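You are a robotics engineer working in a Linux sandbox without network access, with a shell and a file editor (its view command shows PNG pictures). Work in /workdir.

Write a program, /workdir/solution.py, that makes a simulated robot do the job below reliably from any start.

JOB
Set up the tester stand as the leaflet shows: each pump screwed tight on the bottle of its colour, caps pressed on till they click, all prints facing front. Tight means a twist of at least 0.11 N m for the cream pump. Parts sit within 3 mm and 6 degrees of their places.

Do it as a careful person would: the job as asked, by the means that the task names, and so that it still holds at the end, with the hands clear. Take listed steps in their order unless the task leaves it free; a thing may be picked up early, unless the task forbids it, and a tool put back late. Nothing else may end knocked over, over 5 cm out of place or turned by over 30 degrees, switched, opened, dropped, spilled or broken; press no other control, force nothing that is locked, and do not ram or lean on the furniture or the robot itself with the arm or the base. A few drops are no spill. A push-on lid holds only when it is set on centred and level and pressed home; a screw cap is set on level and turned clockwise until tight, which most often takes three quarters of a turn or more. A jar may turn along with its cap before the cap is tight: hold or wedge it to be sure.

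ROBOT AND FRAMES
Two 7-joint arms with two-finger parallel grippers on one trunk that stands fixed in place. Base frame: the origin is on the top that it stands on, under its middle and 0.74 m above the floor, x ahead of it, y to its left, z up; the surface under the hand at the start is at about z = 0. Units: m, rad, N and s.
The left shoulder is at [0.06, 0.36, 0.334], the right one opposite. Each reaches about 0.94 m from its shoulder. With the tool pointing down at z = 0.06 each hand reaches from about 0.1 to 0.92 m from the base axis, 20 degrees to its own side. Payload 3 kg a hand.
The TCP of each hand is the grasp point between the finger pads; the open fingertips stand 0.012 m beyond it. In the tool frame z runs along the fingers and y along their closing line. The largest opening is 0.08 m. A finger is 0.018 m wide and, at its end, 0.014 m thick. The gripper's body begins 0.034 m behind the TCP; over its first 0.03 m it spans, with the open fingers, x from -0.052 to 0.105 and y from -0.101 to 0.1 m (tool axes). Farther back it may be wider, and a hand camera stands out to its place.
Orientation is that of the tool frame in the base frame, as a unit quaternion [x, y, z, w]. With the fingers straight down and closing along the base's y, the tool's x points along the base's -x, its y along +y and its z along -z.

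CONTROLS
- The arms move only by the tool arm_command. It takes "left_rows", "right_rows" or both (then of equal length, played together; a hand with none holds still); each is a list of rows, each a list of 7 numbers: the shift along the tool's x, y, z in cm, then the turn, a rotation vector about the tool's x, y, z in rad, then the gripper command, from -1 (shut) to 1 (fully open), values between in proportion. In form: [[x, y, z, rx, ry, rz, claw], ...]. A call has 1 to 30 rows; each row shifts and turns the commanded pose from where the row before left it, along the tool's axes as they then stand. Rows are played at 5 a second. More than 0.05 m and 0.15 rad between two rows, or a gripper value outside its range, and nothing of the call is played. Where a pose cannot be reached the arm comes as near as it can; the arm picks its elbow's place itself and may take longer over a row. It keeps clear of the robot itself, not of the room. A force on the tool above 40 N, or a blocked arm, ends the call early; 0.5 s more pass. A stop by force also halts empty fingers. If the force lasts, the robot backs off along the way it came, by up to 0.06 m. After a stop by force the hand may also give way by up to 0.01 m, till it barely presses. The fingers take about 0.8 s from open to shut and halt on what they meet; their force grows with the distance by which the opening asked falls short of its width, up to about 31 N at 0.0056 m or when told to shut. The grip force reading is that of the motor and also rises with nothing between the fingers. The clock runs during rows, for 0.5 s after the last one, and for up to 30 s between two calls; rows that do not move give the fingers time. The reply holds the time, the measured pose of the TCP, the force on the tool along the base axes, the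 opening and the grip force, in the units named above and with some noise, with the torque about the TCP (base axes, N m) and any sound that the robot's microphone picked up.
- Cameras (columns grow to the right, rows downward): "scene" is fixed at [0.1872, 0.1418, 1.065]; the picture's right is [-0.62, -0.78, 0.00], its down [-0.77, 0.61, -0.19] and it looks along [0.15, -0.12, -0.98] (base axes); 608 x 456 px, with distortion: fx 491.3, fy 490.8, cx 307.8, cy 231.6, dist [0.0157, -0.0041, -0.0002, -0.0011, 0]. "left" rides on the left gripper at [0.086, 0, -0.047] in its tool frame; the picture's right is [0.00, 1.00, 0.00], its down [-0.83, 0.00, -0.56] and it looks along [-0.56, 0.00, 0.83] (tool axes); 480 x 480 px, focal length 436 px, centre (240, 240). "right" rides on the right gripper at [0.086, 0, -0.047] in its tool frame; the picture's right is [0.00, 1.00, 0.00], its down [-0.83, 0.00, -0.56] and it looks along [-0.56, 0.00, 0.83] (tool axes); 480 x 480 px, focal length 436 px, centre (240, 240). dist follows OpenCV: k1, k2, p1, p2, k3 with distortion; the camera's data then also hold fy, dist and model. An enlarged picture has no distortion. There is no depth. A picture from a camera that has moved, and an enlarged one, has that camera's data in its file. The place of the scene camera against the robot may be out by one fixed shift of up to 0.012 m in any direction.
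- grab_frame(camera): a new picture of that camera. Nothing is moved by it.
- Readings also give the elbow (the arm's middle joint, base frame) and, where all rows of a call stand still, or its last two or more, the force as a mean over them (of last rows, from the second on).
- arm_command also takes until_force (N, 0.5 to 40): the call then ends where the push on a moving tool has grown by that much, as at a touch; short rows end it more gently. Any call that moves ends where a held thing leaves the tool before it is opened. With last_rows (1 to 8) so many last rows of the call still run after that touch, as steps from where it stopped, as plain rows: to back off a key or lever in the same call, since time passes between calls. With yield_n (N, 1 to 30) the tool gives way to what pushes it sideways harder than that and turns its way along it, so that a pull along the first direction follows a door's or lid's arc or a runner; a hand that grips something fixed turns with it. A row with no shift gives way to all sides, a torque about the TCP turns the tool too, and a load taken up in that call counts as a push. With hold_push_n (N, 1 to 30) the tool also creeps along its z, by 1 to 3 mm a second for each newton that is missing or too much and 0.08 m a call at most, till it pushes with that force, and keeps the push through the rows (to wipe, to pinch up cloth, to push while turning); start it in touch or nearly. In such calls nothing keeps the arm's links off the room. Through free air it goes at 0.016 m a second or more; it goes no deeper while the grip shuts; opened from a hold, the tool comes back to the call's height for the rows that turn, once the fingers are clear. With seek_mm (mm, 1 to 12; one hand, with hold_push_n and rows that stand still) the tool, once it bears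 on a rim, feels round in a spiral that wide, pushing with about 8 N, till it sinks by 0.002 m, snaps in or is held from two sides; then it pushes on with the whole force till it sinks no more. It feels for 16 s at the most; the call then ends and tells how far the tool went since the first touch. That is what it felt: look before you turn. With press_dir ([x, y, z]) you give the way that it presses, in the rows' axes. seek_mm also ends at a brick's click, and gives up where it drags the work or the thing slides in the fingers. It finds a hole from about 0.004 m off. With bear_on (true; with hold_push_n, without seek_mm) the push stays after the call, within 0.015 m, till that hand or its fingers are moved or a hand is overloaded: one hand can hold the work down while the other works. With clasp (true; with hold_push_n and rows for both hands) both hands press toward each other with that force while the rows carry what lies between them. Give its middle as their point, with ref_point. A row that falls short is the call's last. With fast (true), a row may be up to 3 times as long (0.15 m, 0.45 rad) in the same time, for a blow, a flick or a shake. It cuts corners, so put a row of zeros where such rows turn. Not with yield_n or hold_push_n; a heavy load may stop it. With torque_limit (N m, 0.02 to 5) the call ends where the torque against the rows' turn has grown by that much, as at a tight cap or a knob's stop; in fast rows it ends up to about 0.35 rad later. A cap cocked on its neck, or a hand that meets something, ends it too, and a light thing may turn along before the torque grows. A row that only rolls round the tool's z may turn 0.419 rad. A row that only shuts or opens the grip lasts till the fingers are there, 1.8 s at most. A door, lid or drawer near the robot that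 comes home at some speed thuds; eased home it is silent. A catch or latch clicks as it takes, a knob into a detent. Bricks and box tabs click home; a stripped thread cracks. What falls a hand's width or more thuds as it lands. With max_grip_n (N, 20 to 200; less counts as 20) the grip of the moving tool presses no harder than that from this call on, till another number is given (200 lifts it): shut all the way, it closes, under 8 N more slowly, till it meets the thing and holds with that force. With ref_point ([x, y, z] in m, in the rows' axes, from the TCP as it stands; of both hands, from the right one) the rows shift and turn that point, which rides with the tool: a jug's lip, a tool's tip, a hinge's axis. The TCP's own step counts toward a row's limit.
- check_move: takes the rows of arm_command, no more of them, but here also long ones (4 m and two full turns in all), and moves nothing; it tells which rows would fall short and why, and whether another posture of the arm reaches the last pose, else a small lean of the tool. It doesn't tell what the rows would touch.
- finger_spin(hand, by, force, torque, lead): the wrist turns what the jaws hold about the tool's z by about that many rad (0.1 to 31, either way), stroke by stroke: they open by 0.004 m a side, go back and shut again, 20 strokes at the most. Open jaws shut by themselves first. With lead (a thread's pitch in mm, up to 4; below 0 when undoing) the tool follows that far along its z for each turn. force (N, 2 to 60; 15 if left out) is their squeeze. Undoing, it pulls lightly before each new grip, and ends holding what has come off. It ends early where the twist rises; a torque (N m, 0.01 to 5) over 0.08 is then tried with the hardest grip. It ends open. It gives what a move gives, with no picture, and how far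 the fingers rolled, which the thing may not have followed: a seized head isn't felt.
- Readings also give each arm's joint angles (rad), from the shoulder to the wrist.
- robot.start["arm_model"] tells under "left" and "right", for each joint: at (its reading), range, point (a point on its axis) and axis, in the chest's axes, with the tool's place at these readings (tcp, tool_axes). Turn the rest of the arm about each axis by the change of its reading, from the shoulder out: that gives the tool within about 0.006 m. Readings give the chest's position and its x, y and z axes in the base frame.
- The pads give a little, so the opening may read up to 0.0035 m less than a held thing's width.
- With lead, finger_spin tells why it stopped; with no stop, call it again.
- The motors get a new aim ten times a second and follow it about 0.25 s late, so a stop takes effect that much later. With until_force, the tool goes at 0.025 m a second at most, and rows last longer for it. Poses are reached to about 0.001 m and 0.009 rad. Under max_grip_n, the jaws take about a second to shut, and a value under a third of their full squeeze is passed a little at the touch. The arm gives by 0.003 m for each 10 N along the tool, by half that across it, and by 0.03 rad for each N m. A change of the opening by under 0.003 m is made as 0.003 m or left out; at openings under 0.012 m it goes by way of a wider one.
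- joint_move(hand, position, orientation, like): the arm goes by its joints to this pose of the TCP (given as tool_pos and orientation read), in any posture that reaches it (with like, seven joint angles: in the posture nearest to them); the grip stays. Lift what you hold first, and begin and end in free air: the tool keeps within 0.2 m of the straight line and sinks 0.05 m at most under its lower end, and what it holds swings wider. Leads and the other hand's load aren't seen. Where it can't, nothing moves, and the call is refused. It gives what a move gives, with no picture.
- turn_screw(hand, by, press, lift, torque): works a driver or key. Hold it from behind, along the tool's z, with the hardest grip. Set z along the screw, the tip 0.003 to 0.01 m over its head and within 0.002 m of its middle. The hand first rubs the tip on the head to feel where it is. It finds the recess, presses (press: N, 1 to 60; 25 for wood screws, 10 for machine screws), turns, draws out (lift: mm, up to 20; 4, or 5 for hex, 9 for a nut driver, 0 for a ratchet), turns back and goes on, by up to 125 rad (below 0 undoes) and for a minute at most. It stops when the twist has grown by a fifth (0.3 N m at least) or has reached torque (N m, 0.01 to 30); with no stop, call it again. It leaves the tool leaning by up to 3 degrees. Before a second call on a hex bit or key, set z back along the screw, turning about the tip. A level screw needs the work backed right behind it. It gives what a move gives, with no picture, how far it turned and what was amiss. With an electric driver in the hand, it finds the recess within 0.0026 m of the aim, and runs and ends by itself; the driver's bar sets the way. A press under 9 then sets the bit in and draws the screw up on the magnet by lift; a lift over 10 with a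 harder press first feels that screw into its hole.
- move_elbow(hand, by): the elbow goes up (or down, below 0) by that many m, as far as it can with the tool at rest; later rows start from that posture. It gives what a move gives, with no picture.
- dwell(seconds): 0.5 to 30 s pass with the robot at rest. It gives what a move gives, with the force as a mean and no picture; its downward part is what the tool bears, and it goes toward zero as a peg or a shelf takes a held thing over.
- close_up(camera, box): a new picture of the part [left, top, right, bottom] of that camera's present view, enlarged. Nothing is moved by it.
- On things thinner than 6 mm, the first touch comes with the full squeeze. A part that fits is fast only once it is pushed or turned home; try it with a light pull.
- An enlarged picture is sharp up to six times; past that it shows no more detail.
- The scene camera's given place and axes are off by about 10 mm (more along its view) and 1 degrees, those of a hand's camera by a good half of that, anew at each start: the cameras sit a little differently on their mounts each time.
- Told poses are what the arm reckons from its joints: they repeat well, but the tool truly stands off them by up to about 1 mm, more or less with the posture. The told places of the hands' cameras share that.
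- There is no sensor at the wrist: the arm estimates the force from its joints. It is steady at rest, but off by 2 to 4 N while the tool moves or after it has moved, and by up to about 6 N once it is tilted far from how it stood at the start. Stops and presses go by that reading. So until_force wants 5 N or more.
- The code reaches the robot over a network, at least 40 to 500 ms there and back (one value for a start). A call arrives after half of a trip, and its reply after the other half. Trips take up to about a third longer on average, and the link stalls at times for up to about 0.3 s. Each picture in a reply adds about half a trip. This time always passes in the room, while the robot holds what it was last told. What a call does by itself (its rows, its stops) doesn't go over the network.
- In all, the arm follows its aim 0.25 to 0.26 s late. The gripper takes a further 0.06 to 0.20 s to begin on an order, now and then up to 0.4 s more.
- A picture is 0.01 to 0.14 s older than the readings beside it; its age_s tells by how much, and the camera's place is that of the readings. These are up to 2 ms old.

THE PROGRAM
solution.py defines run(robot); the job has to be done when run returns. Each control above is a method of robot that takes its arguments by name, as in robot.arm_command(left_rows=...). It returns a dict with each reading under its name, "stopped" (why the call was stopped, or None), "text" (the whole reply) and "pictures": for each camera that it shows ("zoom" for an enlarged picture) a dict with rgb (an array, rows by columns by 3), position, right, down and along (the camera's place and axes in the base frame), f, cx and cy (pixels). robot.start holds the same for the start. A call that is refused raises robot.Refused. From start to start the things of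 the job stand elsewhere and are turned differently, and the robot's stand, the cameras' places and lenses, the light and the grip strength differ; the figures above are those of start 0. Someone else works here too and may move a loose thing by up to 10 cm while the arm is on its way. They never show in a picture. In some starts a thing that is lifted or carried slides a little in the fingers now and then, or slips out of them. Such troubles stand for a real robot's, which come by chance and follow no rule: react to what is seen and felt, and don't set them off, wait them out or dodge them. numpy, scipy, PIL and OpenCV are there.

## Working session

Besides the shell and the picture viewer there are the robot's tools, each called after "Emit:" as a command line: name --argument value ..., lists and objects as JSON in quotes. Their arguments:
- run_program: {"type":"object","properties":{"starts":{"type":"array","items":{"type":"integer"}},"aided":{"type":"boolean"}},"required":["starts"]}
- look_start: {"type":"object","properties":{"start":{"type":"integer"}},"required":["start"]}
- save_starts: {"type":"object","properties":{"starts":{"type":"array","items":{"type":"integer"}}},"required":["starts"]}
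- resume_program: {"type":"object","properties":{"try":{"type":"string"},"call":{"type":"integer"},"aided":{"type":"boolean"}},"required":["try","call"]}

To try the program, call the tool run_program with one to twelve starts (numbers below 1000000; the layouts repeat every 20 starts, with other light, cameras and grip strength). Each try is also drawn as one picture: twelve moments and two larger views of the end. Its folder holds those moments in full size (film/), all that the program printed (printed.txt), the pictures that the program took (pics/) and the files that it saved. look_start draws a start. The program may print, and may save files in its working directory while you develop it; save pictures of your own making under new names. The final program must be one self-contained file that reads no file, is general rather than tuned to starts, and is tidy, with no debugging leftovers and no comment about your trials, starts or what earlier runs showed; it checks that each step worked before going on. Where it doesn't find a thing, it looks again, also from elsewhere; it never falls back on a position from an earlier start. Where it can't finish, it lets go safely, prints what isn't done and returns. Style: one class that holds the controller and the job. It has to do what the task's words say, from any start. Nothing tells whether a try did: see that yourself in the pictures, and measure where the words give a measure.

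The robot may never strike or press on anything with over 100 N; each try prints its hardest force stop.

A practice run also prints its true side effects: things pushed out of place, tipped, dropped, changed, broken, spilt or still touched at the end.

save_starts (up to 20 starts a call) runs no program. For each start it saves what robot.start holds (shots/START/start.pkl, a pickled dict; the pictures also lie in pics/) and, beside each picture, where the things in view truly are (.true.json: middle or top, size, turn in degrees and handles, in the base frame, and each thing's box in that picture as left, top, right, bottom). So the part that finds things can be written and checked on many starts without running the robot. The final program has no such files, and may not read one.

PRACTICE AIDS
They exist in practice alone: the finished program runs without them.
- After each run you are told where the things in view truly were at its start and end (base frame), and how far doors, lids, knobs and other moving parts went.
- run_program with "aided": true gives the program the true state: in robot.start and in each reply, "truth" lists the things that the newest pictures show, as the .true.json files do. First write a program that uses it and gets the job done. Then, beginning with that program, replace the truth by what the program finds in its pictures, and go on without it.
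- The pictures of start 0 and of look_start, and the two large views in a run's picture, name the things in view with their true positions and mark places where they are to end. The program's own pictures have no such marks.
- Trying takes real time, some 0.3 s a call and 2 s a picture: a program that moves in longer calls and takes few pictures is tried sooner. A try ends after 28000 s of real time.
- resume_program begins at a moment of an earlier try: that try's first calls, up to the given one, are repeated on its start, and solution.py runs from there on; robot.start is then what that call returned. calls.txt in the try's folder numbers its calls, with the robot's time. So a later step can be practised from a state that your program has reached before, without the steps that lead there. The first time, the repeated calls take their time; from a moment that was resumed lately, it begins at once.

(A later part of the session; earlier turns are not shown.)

```bash
cd /workdir && ls && ls runs | tail -20 && wc -l src/* && cat src/10_head.py
```

```text
__pycache__
base_dev.py
build.sh
col.py
crops.py
dev.py
ev.py
faces.pkl
fit0.npy
fitstand.py
ih.py
kin_dev.py
ld.py
lg.py
meas.py
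mont.py
notes.txt
o1.txt
o2.txt
pics
pv.py
r_drop.py
r_full.py
r_shelf.py
r_survey.py
room.py
runs
rv.py
shots
shp.py
shp1.py
shp2.py
shp3.py
solution.py
src
src_017
src_019
start0
survey.py
t.py
t1.py
t10.py
t11.py
t12.py
t13.py
t14.py
t15.py
t16.py
t17.py
t18.py
t19.py
t2.py
t20.py
t21.py
t22.py
t23.py
t24.py
t3.py
t4.py
t5.py
t6.py
t7.py
t8.py
t9.py
t_models.py
tk.py
vis.py
x1.py
x2.py
xh.py
017_start19
017_start4
017_start5
017_start9
018_start20
018_start22
018_start23
018_start25
018_start27
018_start32
018_start34
018_start37
019_start14
019_start21
019_start29
019_start30
019_start31
019_start33
019_start36
019_start39
  273 src/10_head.py
  417 src/20_robot.py
  568 src/30_vision.py
  364 src/40_job.py
  229 src/50_steps.py
    5 src/90_run.py
 1856 total
"""Sets up the hand-cream tester stand in the order of its leaflet.

Every part is found in the hand cameras by fitting a model of its shape, and is
measured again in the fingers before it is set in. Poses are 4 x 4 matrices in
the base frame. A part's own frame has its origin under its middle, z up and
its print toward -y; the stand's frame has y toward the wall.
"""
from contextlib import contextmanager, suppress
from functools import cache, partial
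from itertools import product
from types import SimpleNamespace as Record

import cv2
import numpy as np
from scipy.ndimage import gaussian_filter1d
from scipy.sparse.csgraph import dijkstra
from scipy.spatial.distance import cdist
from scipy.spatial.transform import Rotation

HANDS = ("left", "right")
COLOURS = ("green", "pink", "orange")  # from the left, as the leaflet shows them
MM = 0.001
DEGREE = np.pi / 180
X, Y, UP = np.eye(3)


def frame(place=(0, 0, 0), turn=(0, 0, 0)):
    """A pose from a place and a rotation vector."""
    pose = np.eye(4)
    pose[:3, :3] = Rotation.from_rotvec(turn).as_matrix()
    pose[:3, 3] = place
    return pose


def shift(x=0.0, y=0.0, z=0.0):
    return frame((x, y, z))


def spin(x=0.0, y=0.0, z=0.0):
    return frame(turn=(x, y, z))


def inverse(pose):
    return np.linalg.inv(pose)


def apply(pose, points):
    return points @ np.swapaxes(pose[..., :3, :3], -1, -2) + pose[..., None, :3, 3]


def turn_of(pose):
    return Rotation.from_matrix(pose[..., :3, :3]).as_rotvec()


def yaw_of(pose):
    return np.arctan2(pose[1, 0], pose[0, 0])


def tilt_of(pose):
    return np.arccos(np.clip(pose[2, 2], -1, 1))


def upright(pose):
    return pose[2, 2] > 0.8


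def length(vectors):
    return np.linalg.norm(vectors, axis=-1)


def unit(vectors):
    return vectors / (length(vectors)[..., None] + 1e-12)


def ramp(value, low, high):
    return np.clip((value - low) / (high - low), 0, 1)


def grid(xs, ys, zs, radius=0.0):
    """Balls (x, y, z, radius) on a grid; mm in, m out."""
    return np.array([(*point, radius) for point in product(xs, ys, zs)], float) * MM


def box(half_x, half_y, low, high, x=0.0, y=0.0):
    """The two far corners of a box; mm in, m out."""
    return np.array([(x - half_x, y - half_y, low), (x + half_x, y + half_y, high)]) * MM


def rounded(corners, radius):
    """Points whose hull is the box with its edges rounded by radius (mm)."""
    ways = unit(np.array([w for w in product((0, 0.5, 1), repeat=3) if max(w) == 1]))
    middle, half = corners.mean(0), (corners[1] - corners[0]) / 2 - radius * MM
    return np.concatenate([middle + np.array(sign) * (half + ways * radius * MM)
                           for sign in product((-1, 1), repeat=3)])


def circle(radius, z, count=32):
    angle = np.linspace(0, 2 * np.pi, count, endpoint=False)
    return np.stack([radius * np.cos(angle), radius * np.sin(angle), np.full(count, z)], 1) * MM


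def drum(radius, low, high, bevel=0.0):
    """Points whose hull is an upright cylinder with a bevelled top (mm)."""
    return np.concatenate([circle(radius, low), circle(radius, high - bevel),
                           circle(radius - bevel, high)])


def rim(corners):
    """The top edge of a box, as a loop of points."""
    (x0, y0, _), (x1, y1, z) = corners
    return np.array([(x0, y0, z), (x1, y0, z), (x1, y1, z), (x0, y1, z)])


def strokes(loop, facing, step=5, closed=True):
    """Rows of (point, direction, facing) along a line of points; step in mm."""
    rows = []
    for start, end in zip(loop, np.roll(loop, -1, 0) if closed else loop[1:]):
        count = max(1, int(length(end - start) / (step * MM)))
        parts = (np.arange(count) + 1) / (count + 1)
        rows += [(start + (end - start) * part, unit(end - start), facing) for part in parts]
    return np.array(rows)


def shape(hulls, boxes, lines=(), rests=(UP,), turns=1, shades=(), patches=None, twins=()):
    """A part's model: convex pieces for its outline, boxes for clearance and hiding, lines that
    show on it, the sides it can have up, how many yaws to try, boxes for what stands on it, the
    pieces that show its colour, if not all do, and the axes of half turns that leave it alike."""
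    points = np.concatenate(patches or hulls or boxes)
    extent, centre = np.ptp(points, axis=0), np.mean(boxes[0], 0)
    return Record(hulls=hulls, boxes=np.array(boxes), rests=rests, turns=turns,
                  shades=np.reshape(shades, (-1, 2, 3)), patches=patches or hulls,
                  round=turns == 1 and bool(hulls),
                  lines=np.concatenate(lines) if lines else np.zeros((0, 3, 3)),
                  corners=np.array([corner for part in boxes for corner in product(*part.T)]),
                  twins=[np.eye(4)] + [frame(centre, np.pi * axis) @ shift(*-centre) for axis in twins],
                  middle=points.min(0) + extent / 2, size=length(extent), area=np.prod(np.sort(extent)[1:]))


def resting(model, up):
    """The pose in which a part has one side up, with its middle over the table's origin."""
    pose = frame(turn=Rotation.align_vectors([UP], [up])[0].as_rotvec())
    x, y, _ = apply(pose, model.middle[None])[0]
    return shift(-x, -y, -apply(pose, model.corners)[:, 2].min()) @ pose


def stand_shape():
    wells = [(x, 0, 24.5, 18.5, 27.6, 21.6, 36) for x in (-85, 0, 85)]
    wells += [(0, -54, 62, 12, 64.6, 14.6, 20), (0, 60, 102, 3.8, 106.6, 8.4, 34)]
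    plate = box(135, 75, 0, 12)
    hulls, boxes, lines = [rounded(plate, 2)], [plate, box(158, 12, 0, 8)], []
    for x, y, in_x, in_y, out_x, out_y, top in wells:
        outer = box(out_x, out_y, 12, top, x, y)
        hulls.append(rounded(outer, 0))
        lines += [strokes(rim(outer), UP), strokes(rim(box(in_x, in_y, 12, top, x, y)), UP)]
        for side in (-1, 1):
            boxes.append(box((out_x - in_x) / 2, out_y, 0, top, x + side * (out_x + in_x) / 2, y))
            boxes.append(box(out_x, (out_y - in_y) / 2, 0, top, x, y + side * (out_y + in_y) / 2))
    return shape(hulls, boxes, lines, turns=9)


def about(axis, angles):
    """Rotation matrices about one axis."""
    angles, cross = np.asarray(angles, float)[..., None, None], np.cross(np.eye(3), axis)
    return np.eye(3) + np.sin(angles) * cross + (1 - np.cos(angles)) * (cross @ cross)


def turned(rotations, vectors):
    return np.einsum("...ij,...j->...i", rotations, vectors)


def undone(rotations):
    return np.swapaxes(rotations, -1, -2)


def angle_about(axis, source, target):
    """The turn about an axis that takes source toward target."""
    return np.arctan2(np.cross(source, target) @ axis,
                      (source * target).sum(-1) - (source @ axis) * (target @ axis))


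def two_angles(outer, inner, source, target, sign):
    """The turns about two square axes that take source to target, and whether they exist."""
    first, second = target @ outer, source @ inner
    rest = (source * source).sum(-1) - first ** 2 - second ** 2
    between = (first[..., None] * outer + second[..., None] * inner
               + (sign * np.sqrt(np.maximum(rest, 0)))[..., None] * np.cross(outer, inner))
    return angle_about(outer, between, target), angle_about(inner, source, between), rest >= 0


def pointing(yaw, pitch=0.0):
    """The tool pointing down, its camera toward yaw + 180 degrees; a pitch above 0
    swings the fingers away from the camera's side."""
    return spin(z=yaw) @ spin(y=np.pi - pitch)


def tip_depth(lean):
    """How far a fingertip's lowest edge lies under the TCP when the hand leans."""
    return 0.012 * np.cos(lean) + 0.009 * np.sin(lean)


RACK = [box(90, 35, 0, 8), box(84, 22, 66, 74), box(4, 22, 8, 66, -80), box(4, 22, 8, 66, 80)]
REST = [box(110, 30, 0, 8), box(106.6, 8.4, 8, 32)]
PUMP = [drum(14, 0, 16, 0.5), drum(10, 16, 24, 1), drum(7.4, 24, 40, 1.3)]
SHAPES = {
    "stand": stand_shape(),
    "shelf": shape([], [box(303, 115, 119, 142, y=318), box(1500, 50, 0, 1500, y=470)]),
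    "leaflet": shape([], [box(258, 6, 0, 315)]),
    "rest": shape([rounded(part, 0.5) for part in REST], REST, turns=9, shades=[box(100, 2, 32, 188)]),
    "rack": shape([rounded(part, 1) for part in RACK], RACK, turns=9, shades=[box(69, 14, 74, 114)]),
    "bottle": shape([rounded(box(21.9, 15.9, -0.3, 82.2), 5.2), np.vstack([drum(9.8, 82, 92), circle(9, 95)])],
                    [box(22, 16, 0, 82), box(10, 10, 82, 95)],
                    [strokes(circle(7.5, 95, 24), UP)], (UP, Y, X), 7, twins=[UP]),
    "pump": shape(PUMP + [drum(1.9, -60.5, 0), np.vstack([drum(4, -10, 0), circle(1.9, -16)])],
                  [box(14, 14, 0, 16), box(10, 10, 16, 24), box(7.5, 7.5, 24, 40), box(2, 2, -60, 0)],
                  rests=(X, unit(X - 0.29 * UP)), patches=PUMP),
    "cap": shape([drum(13.5, 0, 29, 1.3)], [box(13.5, 13.5, 0, 29)], rests=(UP, X), twins=[Y],
                 patches=[np.vstack([drum(13.5, 0, 5), drum(13.5, 24, 29, 1.3)])]),
    "block": shape([rounded(box(60, 10, 0, 26), 1)], [box(60, 10, 0, 26)], rests=(UP, Y, X), turns=11,
                   twins=[UP, Y, X]),
    "card": shape([rounded(box(100, 2, 0, 180), 0)], [box(100, 2, 0, 180)], rests=(), turns=2, twins=[UP]),
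}
HOLDERS = {"pump": ("rack", [shift(x, 0, 0.074) for x in (-0.055, 0, 0.055)]),
           "card": ("rest", [shift(z=0.008)])}
# What tells a part from its twins: points on its print or its opening, and the way they face.
MARKS = {"bottle": (grid(range(-14, 15, 4), [-16], range(34, 70, 4))[:, :3], -Y),
         "cap": (np.vstack([circle(11.8, 0), circle(6, 0)]), -UP),
         "block": (grid(range(-46, 47), [-10], (7, 8.5, 10, 14, 15.5, 17))[:, :3], -Y),
         "card": (grid(range(-90, 91, 10), [-2], range(124, 176, 10))[:, :3], -Y)}
LOOSE = (0.03, 0.03, 1e-6, 1e-6, 1e-6, 0.5)  # how far a fit may shift and turn a standing thing
ASKEW = (0.01, 0.01, 0.008, 0.15, 0.15, 0.15)
NEAR = (0.005, 0.005, 1e-6, 1e-6, 1e-6, 0.1)
LEVEL = (0.002, 0.002, 1e-6, 1e-6, 1e-6, 1e-6)
LEANING = (0.001, 0.0003, 1e-6, 0.02, 1e-6, 0.002)
EDGE_ERROR = 0.0003  # how far glints may move all edges of a thing in or out
MOUNT_ERROR, ARM_ERROR = np.repeat([0.007, 0.007], 3), np.repeat([0.0005, 0.001], 3)

# The hand without its fingers, as balls in the tool frame.
HAND = np.concatenate([
    grid((-9, 9), range(-95, 96, 10), [-43], 9), grid((-9, 9), range(-92, 93, 13), [-60], 12),
    grid([0], range(-80, 81, 20), [-88], 25), grid([-38], (-5, 5), (-57, -70), 16),
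    grid([60], [0], [-85], 20), grid([0], [0], (-135, -175), 50),
    grid([0], (-78, 72), [-135], 28), grid([92], [0], [-64], 32)])
POLE = np.concatenate([
    grid((-85, -40, 0, 45), [0], [100], 55), grid([0], [0], [35], 70),
    np.linspace((-0.008, 0, 0.1, 0.04), (-0.19, 0, 1.0, 0.04), 18)])
CAMERA_PLACE, CAMERA_PITCH = np.array([0.086, 0, -0.047]), 34 * DEGREE
OPEN, ROUND_COLLAR = 0.08, 0.044  # openings of the fingers


def handling(grips, pitches, clear, hover, spare, rests_at=0, ahead=0):
    """How a kind of part is handled (mm, degrees): its grips as (x, height, yaw), how the hand
    may lean, how far it must be lifted, the height over its seat at which it is last measured,
    how far each finger opens there, how far over its seat it first comes to rest, and how far
    beyond the TCP leaning fingers cross its axis."""
    return Record(grips=grips, pitches=pitches, clear=clear * MM, hover=hover * MM, spare=spare * MM,
                  rests_at=rests_at * MM, ahead=ahead * MM)


HANDLING = {
    "bottle": handling([(0, 72, yaw) for yaw in (0, 90, 180, 270)], (0, 15, 30, 45, 60), 55, 30, 5),
    "pump": handling([(0, 14.5, 0)], (0, 15, 20, 25, 35, 45), 90, 80, 7, 8, 9),
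    "cap": handling([(0, 20, 0)], (0, 15, 30, 45), 50, 30, 8, 1.8),
    "block": handling([(x, 26, yaw) for x in (-42.5, 42.5, 0) for yaw in (0, 180)], (0, 15, 30, 45), 75, 14, 3),
    "card": handling([(x, 170, yaw) for x in (0, -30, 30, -55, 55, -80, 80) for yaw in (0, 180)],
                     (0, 15), 55, 30, 1.7),
}
HIGH, TALLEST = 0.135, 0.19  # heights that clear all on the table but the card, and the card too
IN_HAND = (0.004, 0.001, 0.004, 0.004, 0.08, 0.004)  # how a held part may slide, in the tool's axes
# The finished bottles leave the hand no room over the price slot, so the block goes in
# leaning on its front edge and tips back when it is let go.
BLOCK_LEAN = shift(y=-0.0082) @ spin(x=20 * DEGREE) @ shift(y=0.01)
PITCH_OF_THREAD, TWIST, STROKE = 3.0, 0.18, 2.3  # mm, N m, rad
TRIES = 8
```

```bash
cd /workdir && cat src/20_robot.py
```

```text
class Setback(Exception):
    """A step did not work out; it may be tried again."""


class NoWay(Setback):
    """No plan was found; nothing has moved."""


class TesterStandJob:
    """The controller of both arms and the job."""

    def __init__(self, robot):
        self.robot = robot
        self.readings = robot.start
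        self.arms = {hand: self.model_arm(hand) for hand in HANDS}
        self.mount = {camera: np.eye(4) for camera in (*HANDS, "scene")}
        self.table_colour = {}
        self.random = np.random.default_rng(1)
        self.things = {}
        for kind, colour in (("stand", "slate"), ("shelf", None), ("leaflet", None), ("rest", "wood"),
                             ("rack", "wood"), ("card", "teal"), ("block", "yellow")):
            self.add_thing(kind, kind, colour)
        for colour in COLOURS:
            self.add_thing(f"{colour} bottle", "bottle", colour)
            self.add_thing(f"{colour} pump", "pump", colour)
        for number in (1, 2, 3):
            self.add_thing(f"cap {number}", "cap", "white")
        self.stand = self.things["stand"]
        self.active, self.clicked = None, False
        self.floor = TALLEST  # the arms keep above it while it is not known where things stand

    def add_thing(self, name, kind, colour):
        self.things[name] = Record(name=name, kind=kind, colour=colour, shape=SHAPES[kind],
                                   pose=None, last_seen=None, seat=None, stage=0, votes=None)

    # The arms' geometry

    def model_arm(self, hand):
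        """An arm's joints at the start, and balls round its links with 15 mm to spare."""
        start = self.robot.start
        model = start["arm_model"][hand]
        chest = shift(*start["chest position"])
        points, axes = apply(chest, np.array(model["point"])), unit(np.array(model["axis"]))
        tool = chest @ frame(model["tcp"], turn_of(np.array(model["tool_axes"]).T))
        shoulder, _, upper, elbow, wrist, _, flange = points
        back, up = unit(axes[4] * (axes[4] @ (elbow - wrist))), -tool[:3, 2]
        bulge = unit(np.cross(up, flange - wrist)) * -np.sign(shoulder[1])
        balls = [(0, shoulder * [1, 1, z], 0.072) for z in (0.25, 0.45, 0.68)]
        balls += [(0, shoulder * [1, 1, 0] - [back_by, 0, -0.01], 0.09) for back_by in (0.015, 0.07)]
        balls += [(1, shoulder + axes[1] * side, 0.07) for side in (-0.06, 0.06)]
        balls += [(2, shoulder + (upper - shoulder) * part, 0.062) for part in (0.3, 0.55, 0.8)]
        balls += [(3, elbow + axes[3] * side, 0.062) for side in (-0.055, 0.055)]
        balls += [(4, wrist + back * way, 0.062) for way in (0.3, 0.23)]
        balls += [(5, wrist + back * way + bulge * out, 0.045)
                  for way, out in ((0.17, 0.04), (0.115, 0.07), (0.06, 0.08), (0, 0.08))]
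        balls += [(6, wrist + bulge * 0.01, 0.058)]
        balls += [(6, flange + up * way, 0.05) for way in (0.1, 0.145)]
        return Record(hand=hand, zero=np.array(model["at"]), limits=np.array(model["range"]),
                      points=points, axes=axes, tool=tool, base=shoulder * [1, 1, 0],
                      links=np.array([ball[0] for ball in balls]),
                      centres=np.array([ball[1] for ball in balls]),
                      radii=np.array([ball[2] for ball in balls]) + 0.015,
                      opening=OPEN, load=None, grasp=None, firm_grasp=None, held_width=0.0, park=None,
                      above=None, origin=None, visited=[], shunned=[], refused=[])

    @staticmethod
    def link_poses(arm, postures):
        """How each link has moved since the start."""
        poses = [np.broadcast_to(np.eye(4), postures.shape[:-1] + (4, 4))]
        for point, axis, angles in zip(arm.points, arm.axes, np.moveaxis(postures - arm.zero, -1, 0)):
            joint = poses[0].copy()
            joint[..., :3, :3] = about(axis, angles)
            joint[..., :3, 3] = point - joint[..., :3, :3] @ point
            poses.append(poses[-1] @ joint)
        return np.stack(poses, -3)

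    def tool_at(self, arm, postures):
        return self.link_poses(arm, postures)[..., 7, :, :] @ arm.tool

    @staticmethod
    def postures_for(arm, pose):
        """The postures that reach a tool pose, for many angles of the last joint."""
        axes, points = arm.axes, arm.points
        last = np.arange(*arm.limits[6], 0.04) - arm.zero[6]
        whole, back = pose[:3, :3] @ arm.tool[:3, :3].T, about(axes[6], -last)
        turn = whole @ back
        offset = turned(whole, points[6] - back @ points[6] - arm.tool[:3, 3]) + pose[:3, 3]
        span = length(turn @ points[4] + offset - points[0])
        fore, upper = points[4] - points[3], points[0] - points[3]
        cosine = (fore @ fore + upper @ upper - span ** 2) / (2 * length(fore) * length(upper))
        shoulder = turned(undone(turn), points[0] - offset) - points[4]
        middle, found = arm.limits.mean(1), []
        for elbow_sign, wrist_sign in product((1, -1), repeat=2):
            bend = angle_about(axes[3], fore, upper) + elbow_sign * np.arccos(np.clip(cosine, -1, 1))
            elbow = about(axes[3], bend)
            *wrist, exists = two_angles(axes[4], axes[5], shoulder,
                                        turned(undone(elbow), upper) - fore, wrist_sign)
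            rest = turn @ undone(elbow @ about(axes[4], wrist[0]) @ about(axes[5], wrist[1]))
            for sign in (1, -1):
                *swing, _ = two_angles(axes[0], axes[1], axes[2], rest @ axes[2], sign)
                twist = undone(about(axes[0], swing[0]) @ about(axes[1], swing[1])) @ rest
                angles = [*swing, angle_about(axes[2], axes[1], twist @ axes[1]), bend, *wrist, last]
                postures = (np.stack(angles, -1) + arm.zero - middle + np.pi) % (2 * np.pi) - np.pi + middle
                inside = (postures > arm.limits[:, 0] + 0.115) & (postures < arm.limits[:, 1] - 0.115)
                found.append(postures[exists & (abs(cosine) < 0.985) & inside.all(1)])
        return np.concatenate(found)

    @staticmethod
    def hand_balls(opening, load=None, grasp=None):
        """Balls round the fingers, the hand and its load, in the tool frame."""
        half = opening / MM / 2
        parts = [grid(xs, (-half - out, half + out), zs, radius) for xs, out, zs, radius in (
            ((-3, 3), 6, (6, -2), 6), ([0], 9.5, [-12], 9.5), ((0,), 14, [-25], 13))] + [HAND]
        for low, high in load.shape.boxes / MM if load else ():
            radius = max(6, min(high - low) / 2)
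            balls = grid(*(np.linspace(a + radius * 0.7, b - radius * 0.7, int((b - a) / radius / 2.5) + 2)
                           for a, b in zip(low, high)), radius)
            parts.append(np.column_stack([apply(inverse(grasp), balls[:, :3]), balls[:, 3]]))
        return np.concatenate(parts)

    def arm_balls(self, arm, postures, carried):
        """Centres and radii of an arm's balls and of those that its tool carries."""
        links = self.link_poses(arm, postures)
        own = links[..., arm.links, :, :]
        centres = np.concatenate([turned(own[..., :3, :3], arm.centres) + own[..., :3, 3],
                                  apply(links[..., 7, :, :] @ arm.tool, carried[:, :3])], -2)
        return centres, np.append(arm.radii, carried[:, 3])

    def carried_by(self, arm):
        return self.hand_balls(self.width(arm), arm.load, arm.grasp)

    def other(self, arm):
        return self.arms[HANDS[1 - HANDS.index(arm.hand)]]

    # Clearance

    def room_gaps(self, centres, radii, skip=(), floor=-1.0, within=0.06):
        """How far each ball stays off the things and above a floor; at most within."""
        points = centres.reshape(-1, 3)
        radii = np.broadcast_to(radii, centres.shape[:-1]).ravel()
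        gaps = np.minimum(points[:, 2] - radii - floor, within)
        held = [arm.load for arm in self.arms.values()]
        for thing in self.things.values():
            if thing.pose is None or any(thing is spared for spared in (*skip, *held)):
                continue
            local, boxes = (points - thing.pose[:3, 3]) @ thing.pose[:3, :3], thing.shape.boxes
            if thing.shape.round:
                local = np.column_stack([length(local[:, :2]), 0 * radii, local[:, 2]])
            outside = np.maximum(boxes[:, 0].min(0) - local, local - boxes[:, 1].max(0)).max(1)
            near = np.flatnonzero(outside - radii < within)
            local = local[near, None]
            apart = length(np.maximum(np.maximum(boxes[:, 0] - local, local - boxes[:, 1]), 0))
            gaps[near] = np.minimum(gaps[near], apart.min(1, initial=1) - radii[near])
        return gaps.reshape(centres.shape[:-1])

    def hand_gaps(self, poses, carried, skip=()):
        return self.room_gaps(apply(poses, carried[:, :3]), carried[:, 3], skip, self.floor)

    def clearance(self, arm, postures, carried, skip=(), partner=None):
        """The least gap of each posture to the room and the robot. partner is the other
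        arm's posture, if not its present one."""
        other = self.other(arm)
        centres, radii = self.arm_balls(arm, postures, carried)
        links = np.append(arm.links, np.full(len(carried), 7))
        moving, outer, inner = links >= 2, links >= 6, links <= 2
        moved = centres[:, moving]
        gaps = self.room_gaps(moved, radii[moving], skip, self.floor).min(1)
        fixed, sizes = self.arm_balls(other, self.posture(other) if partner is None else partner,
                                      self.carried_by(other))
        boom = np.linspace(POLE[-1, :3], self.robot.start["pictures"]["scene"]["position"], 6)
        fixed = np.vstack([fixed, POLE[:, :3], boom])
        sizes = np.concatenate([sizes + 0.007, POLE[:, 3], np.full(len(boom), 0.08)])
        points = moved.reshape(-1, 3)
        near = (np.maximum(points.min(0) - fixed, fixed - points.max(0)).max(1) - sizes) < 0.13
        apart = (cdist(points, fixed[near]) - sizes[near]).min(1, initial=1)
        gaps = np.minimum(gaps, (apart.reshape(len(postures), -1) - radii[moving]).min(1))
        for first, second, spare in ((outer, inner, 0.01), (links == 7, (links == 4) | (links == 3), 0.0)):
            apart = length(centres[:, first, None] - centres[:, None, second])
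            gaps = np.minimum(gaps, (apart - radii[first, None] - radii[second]).min((1, 2)) + spare)
        return gaps

    # Readings and plain moves

    def call(self, control, **arguments):
        """Calls the robot, and keeps track of what the hands hold."""
        reply = getattr(self.robot, control)(**arguments)
        if "left_tool_pos" in reply:
            self.readings = reply
        self.clicked |= "snap" in (reply.get("heard") or "")
        for arm in self.arms.values():
            if arm.load:
                thing = arm.load
                thing.pose = self.tool(arm) @ inverse(arm.grasp)
                if "left the tool" in (reply.get("stopped") or "") or self.width(arm) < 0.9 * arm.held_width - 0.002:
                    arm.load = None
                    self.lose(thing)
                    raise Setback(f"the {thing.name} slipped out of the fingers")
        return reply

    def lose(self, thing):
        """Forgets a thing's pose, but not where to look for it."""
        if thing.pose is not None:
            thing.last_seen = self.middle(thing) * [1, 1, 0]
        thing.pose, thing.stage = None, 0

    def tool(self, arm):
        return frame(self.readings[f"{arm.hand}_tool_pos"],
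                     Rotation.from_quat(self.readings[f"{arm.hand}_orientation"]).as_rotvec())

    def posture(self, arm):
        return np.array(self.readings[f"{arm.hand}_joint angles"])

    def width(self, arm):
        return self.readings[f"{arm.hand}_gripper_width"]

    def play(self, arm, steps, **options):
        """Plays rows of a shift (m) and a turn, in the tool's axes."""
        claw = float(np.clip(2 * arm.opening / OPEN - 1, -1, 1))
        rows = [[*map(float, np.multiply(step, [100] * 3 + [1] * 3)), claw] for step in steps]
        for first in range(0, len(rows), 30):
            reply = self.call("arm_command", **{f"{arm.hand}_rows": rows[first:first + 30]}, **options)
            if reply["stopped"]:
                break
        return reply

    def steps_to(self, arm, pose, stride):
        start = self.tool(arm)
        way, turn = pose[:3, 3] - start[:3, 3], turn_of(inverse(start) @ pose)
        count = int(max(length(way) / stride, length(turn) / 0.12)) + 1
        return [np.append(way @ (start @ spin(*turn * index / count))[:3, :3], turn) / count
                for index in range(count)]

    def glide(self, arm, pose, stride=0.02, touch=None):
        """Moves the tool in a straight line; with touch, till it meets that force.
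        Tells whether it was stopped."""
        options = {"until_force": touch} if touch else {}
        return bool(self.play(arm, self.steps_to(arm, pose, stride) + [np.zeros(6)], **options)["stopped"])

    def settle(self, arm, pose, point=np.zeros(3)):
        """Moves to a pose close by, till a point of the tool frame is right where it belongs."""
        for tries in range(4):
            miss = length(apply(pose, point[None]) - apply(self.tool(arm), point[None]))[0]
            if miss < (0.0006 if tries < 3 else 0.003):
                return
            self.glide(arm, pose)
        arm.shunned.append(self.posture(arm))
        raise Setback(f"the {arm.hand} arm falls {miss / MM:.0f} mm short of its aim")

    def set_fingers(self, arm, opening):
        arm.opening = opening
        self.play(arm, [np.zeros(6)])

    def rise(self, arm, height):
        self.glide(arm, shift(z=height) @ self.tool(arm))

    # Planning

    def strain(self, arm, postures):
        """How awkward postures are: near their limits, twisted, far from the present one,
        or like one that led to trouble."""
        room = np.minimum(postures - arm.limits[:, 0], arm.limits[:, 1] - postures)
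        return (1.5 * np.exp(-room / 0.15).sum(-1) + 0.25 * postures[:, 2] ** 2 + 0.15 * postures[:, 4] ** 2
                + 0.15 * abs(postures - self.posture(arm)) @ [1, 1, 1, 1, 1, 1, 0.4]
                + sum(4 * np.exp(-length(postures - other) ** 2) for other in arm.shunned))

    def best_posture(self, arm, poses, carried, skip=(), partner=None, extra=None):
        """The least awkward posture at the first pose from which the arm follows the others
        clear of everything, as (cost, posture). extra adds to the cost of postures."""
        tracks = []
        for pose in poses:
            postures = self.postures_for(arm, pose)
            if not len(postures):
                return None
            if tracks:
                apart = cdist(tracks[-1], postures)
                keep = apart.min(1) < 0.65
                tracks = [track[keep] for track in tracks]
                postures = postures[apart.argmin(1)[keep]]
            tracks.append(postures)
        costs = np.mean([self.strain(arm, track) for track in tracks], 0)
        costs = costs + (extra(tracks[0]) if extra else 0)
        order = np.argsort(costs)
        for batch in (order[:16:2], order[16::4][:24]):
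            if not len(batch):
                break
            gaps = self.clearance(arm, tracks[0][batch], carried, skip, partner)
            fits = gaps > 0.008
            total = costs[batch] + 30 * np.maximum(0.03 - gaps, 0)
            for track in tracks[1:]:
                gaps = self.clearance(arm, track[batch], self.hand_balls(OPEN)[-5:-1], skip, partner)
                fits &= gaps > 0.002
                total += 30 * np.maximum(0.02 - gaps, 0)
            if fits.any():
                best = np.where(fits, total, np.inf).argmin()
                return total[best], tracks[0][batch[best]]
        return None

    def leg_is_clear(self, arm, start, goal, carried, margins, margin, lean):
        """Whether a move by the joints keeps its margin, which tapers to what its ends have."""
        if any(length(np.array([start, goal]) - leg).max() < 0.4 for leg in arm.refused):
            return False
        travel = abs(goal - start) @ [0.6, 0.6, 0.4, 0.5, 0.25, 0.3, 0.15]
        parts = np.linspace(0, 1, int(travel / 0.03) + 3)
        postures = start + parts[:, None] * (goal - start)
        if arm.load and ((self.tool_at(arm, postures) @ inverse(arm.grasp))[:, 2, 2] < lean).any():
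            return False
        need = np.minimum(margin, np.minimum(margins[0] + 3 * margin * parts * travel,
                                             margins[1] + 3 * margin * (1 - parts) * travel)) - 0.003
        return all((self.clearance(arm, postures[some], carried) >= need[some]).all()
                   for some in (slice(1, None, 3), slice(0, None, 3), slice(2, None, 3)))

    def waypoints(self, arm, start, goal, scatter):
        """Postures worth passing through between two others."""
        found = arm.visited[-12:]
        for end in (start, goal):
            pose = self.tool_at(arm, end)
            inward = unit((arm.base - pose[:3, 3]) * [1, 1, 0])
            for up, back in ((0.07, 0), (0.16, 0), (0.1, 0.12), (0.1, -0.12), (0.28, 0)):
                postures = self.postures_for(arm, shift(*up * UP + back * inward) @ pose)
                if len(postures):
                    found.append(postures[length(postures - end).argmin()])
        for part in (0, 0.3, 0.5, 0.7, 1):
            blend = start + part * (goal - start)
            for shoulder, elbow in ((-0.3, 2.2), (-0.7, 2.4), (-1.2, 2.3), (0.0, 1.7)):
                found.append(np.array([blend[0] + blend[2], shoulder, 0, elbow,
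                                       0, np.pi - elbow - shoulder, blend[6]]))
        found = np.array(found)
        strays = found[self.random.integers(len(found), size=scatter)]
        found = np.vstack([found, strays + self.random.normal(0, 0.45, strays.shape)])
        return np.clip(found, arm.limits[:, 0] + 0.12, arm.limits[:, 1] - 0.12)

    def route(self, arm, goal):
        """Postures that lead to the goal clear of everything; legs are checked as needed."""
        start, carried = self.posture(arm), self.carried_by(arm)
        ends = np.array([start, goal])
        lean = (self.tool_at(arm, ends) @ inverse(arm.grasp))[:, 2, 2].min() - 0.25 if arm.load else -1
        if self.leg_is_clear(arm, start, goal, carried, self.clearance(arm, ends, carried), 0.025, lean):
            return [goal]
        for scatter, margin in ((0, 0.025), (60, 0.025), (60, 0.014), (200, 0.008)):
            nodes = np.vstack([ends, self.waypoints(arm, start, goal, scatter)])
            margins = self.clearance(arm, nodes, carried)
            keep = (margins > min(0.8 * margin, *margins[:2])) | (np.arange(len(nodes)) < 2)
            nodes, margins = nodes[keep], margins[keep]
            costs, clear = cdist(nodes, nodes) + 0.5, set()
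            for _ in range(150):
                before = dijkstra(costs, indices=1, return_predecessors=True)[1]
                path = [0]
                while path[-1] > -1 and path[-1] != 1:
                    path.append(before[path[-1]])
                if path[-1] != 1:
                    break
                for leg in zip(path, path[1:]):
                    if leg in clear or self.leg_is_clear(arm, *nodes[list(leg)], carried,
                                                         margins[list(leg)], margin, lean):
                        clear.add(leg)
                    else:
                        costs[leg] = costs[leg[::-1]] = 0
                        break
                else:
                    return list(nodes[path[1:]])
        arm.shunned.append(goal)
        raise NoWay(f"the {arm.hand} arm finds no clear way")

    def swing(self, arm, goal, depth=0):
        """One leg of a route, in pieces that stay near a straight line; tells whether the robot
        took it. With a load, a piece that it refuses may still pass in halves."""
        start = self.posture(arm)
        poses = self.tool_at(arm, np.linspace(start, goal, 9))
        places = poses[:, :3, 3]
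        if depth > 2 or (length(places - np.linspace(places[0], places[-1], 9)).max() < 0.15
                         and places[:, 2].min() > min(places[[0, -1], 2]) - 0.035):
            try:
                reply = self.call("joint_move", hand=arm.hand, position=places[-1].tolist(),
                                  orientation=Rotation.from_matrix(poses[-1, :3, :3]).as_quat().tolist(),
                                  like=goal.tolist())
                if reply["stopped"]:
                    arm.refused.append(np.array([start, goal]))
                    raise Setback(f"the {arm.hand} arm was stopped on its way: {reply['stopped']}")
                return True
            except self.robot.Refused:
                if depth > 2 or not arm.load:
                    return False
        return self.swing(arm, (start + goal) / 2, depth + 1) and self.swing(arm, goal, depth + 1)

    def travel(self, arm, goal):
        """Brings an arm to a posture, by another route where a leg is refused."""
        for _ in range(4):
            for posture in self.route(arm, goal) if abs(goal - self.posture(arm)).max() > 0.02 else ():
                arm.above = None
                arm.visited.append(self.posture(arm))
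                if not self.swing(arm, posture):
                    arm.refused.append(np.array([self.posture(arm), posture]))
                    break
            else:
                arm.above = self.tool(arm)
                return
        arm.shunned.append(goal)
        raise NoWay(f"the {arm.hand} arm's moves are refused")

    def parking(self, arm):
        """A posture out of the other arm's way: swung out to its own side, or else folded."""
        if arm.park is None:
            postures = np.array([(swing, shoulder, 0, elbow, 0, np.pi - elbow - shoulder, 0)
                                 for swing, shoulder, elbow in ((-1.6, -0.55, 2.4), (0, -1.15, 2.35),
                                                                (0.3, -1.15, 2.35), (-1.6, -1.15, 2.35))])
            gaps = self.clearance(arm, postures, self.hand_balls(OPEN), partner=postures[0])
            arm.park = postures[np.minimum(gaps, 0.045).argmax()]
        return arm.park

    def take_turn(self, arm, posture):
        """Gets the other arm out of the way and brings this one to a posture."""
        other, self.active = self.other(arm), arm
        if not other.load and abs(self.parking(other) - self.posture(other)).max() > 0.15:
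            self.travel(other, self.parking(other))
        self.travel(arm, posture)
```

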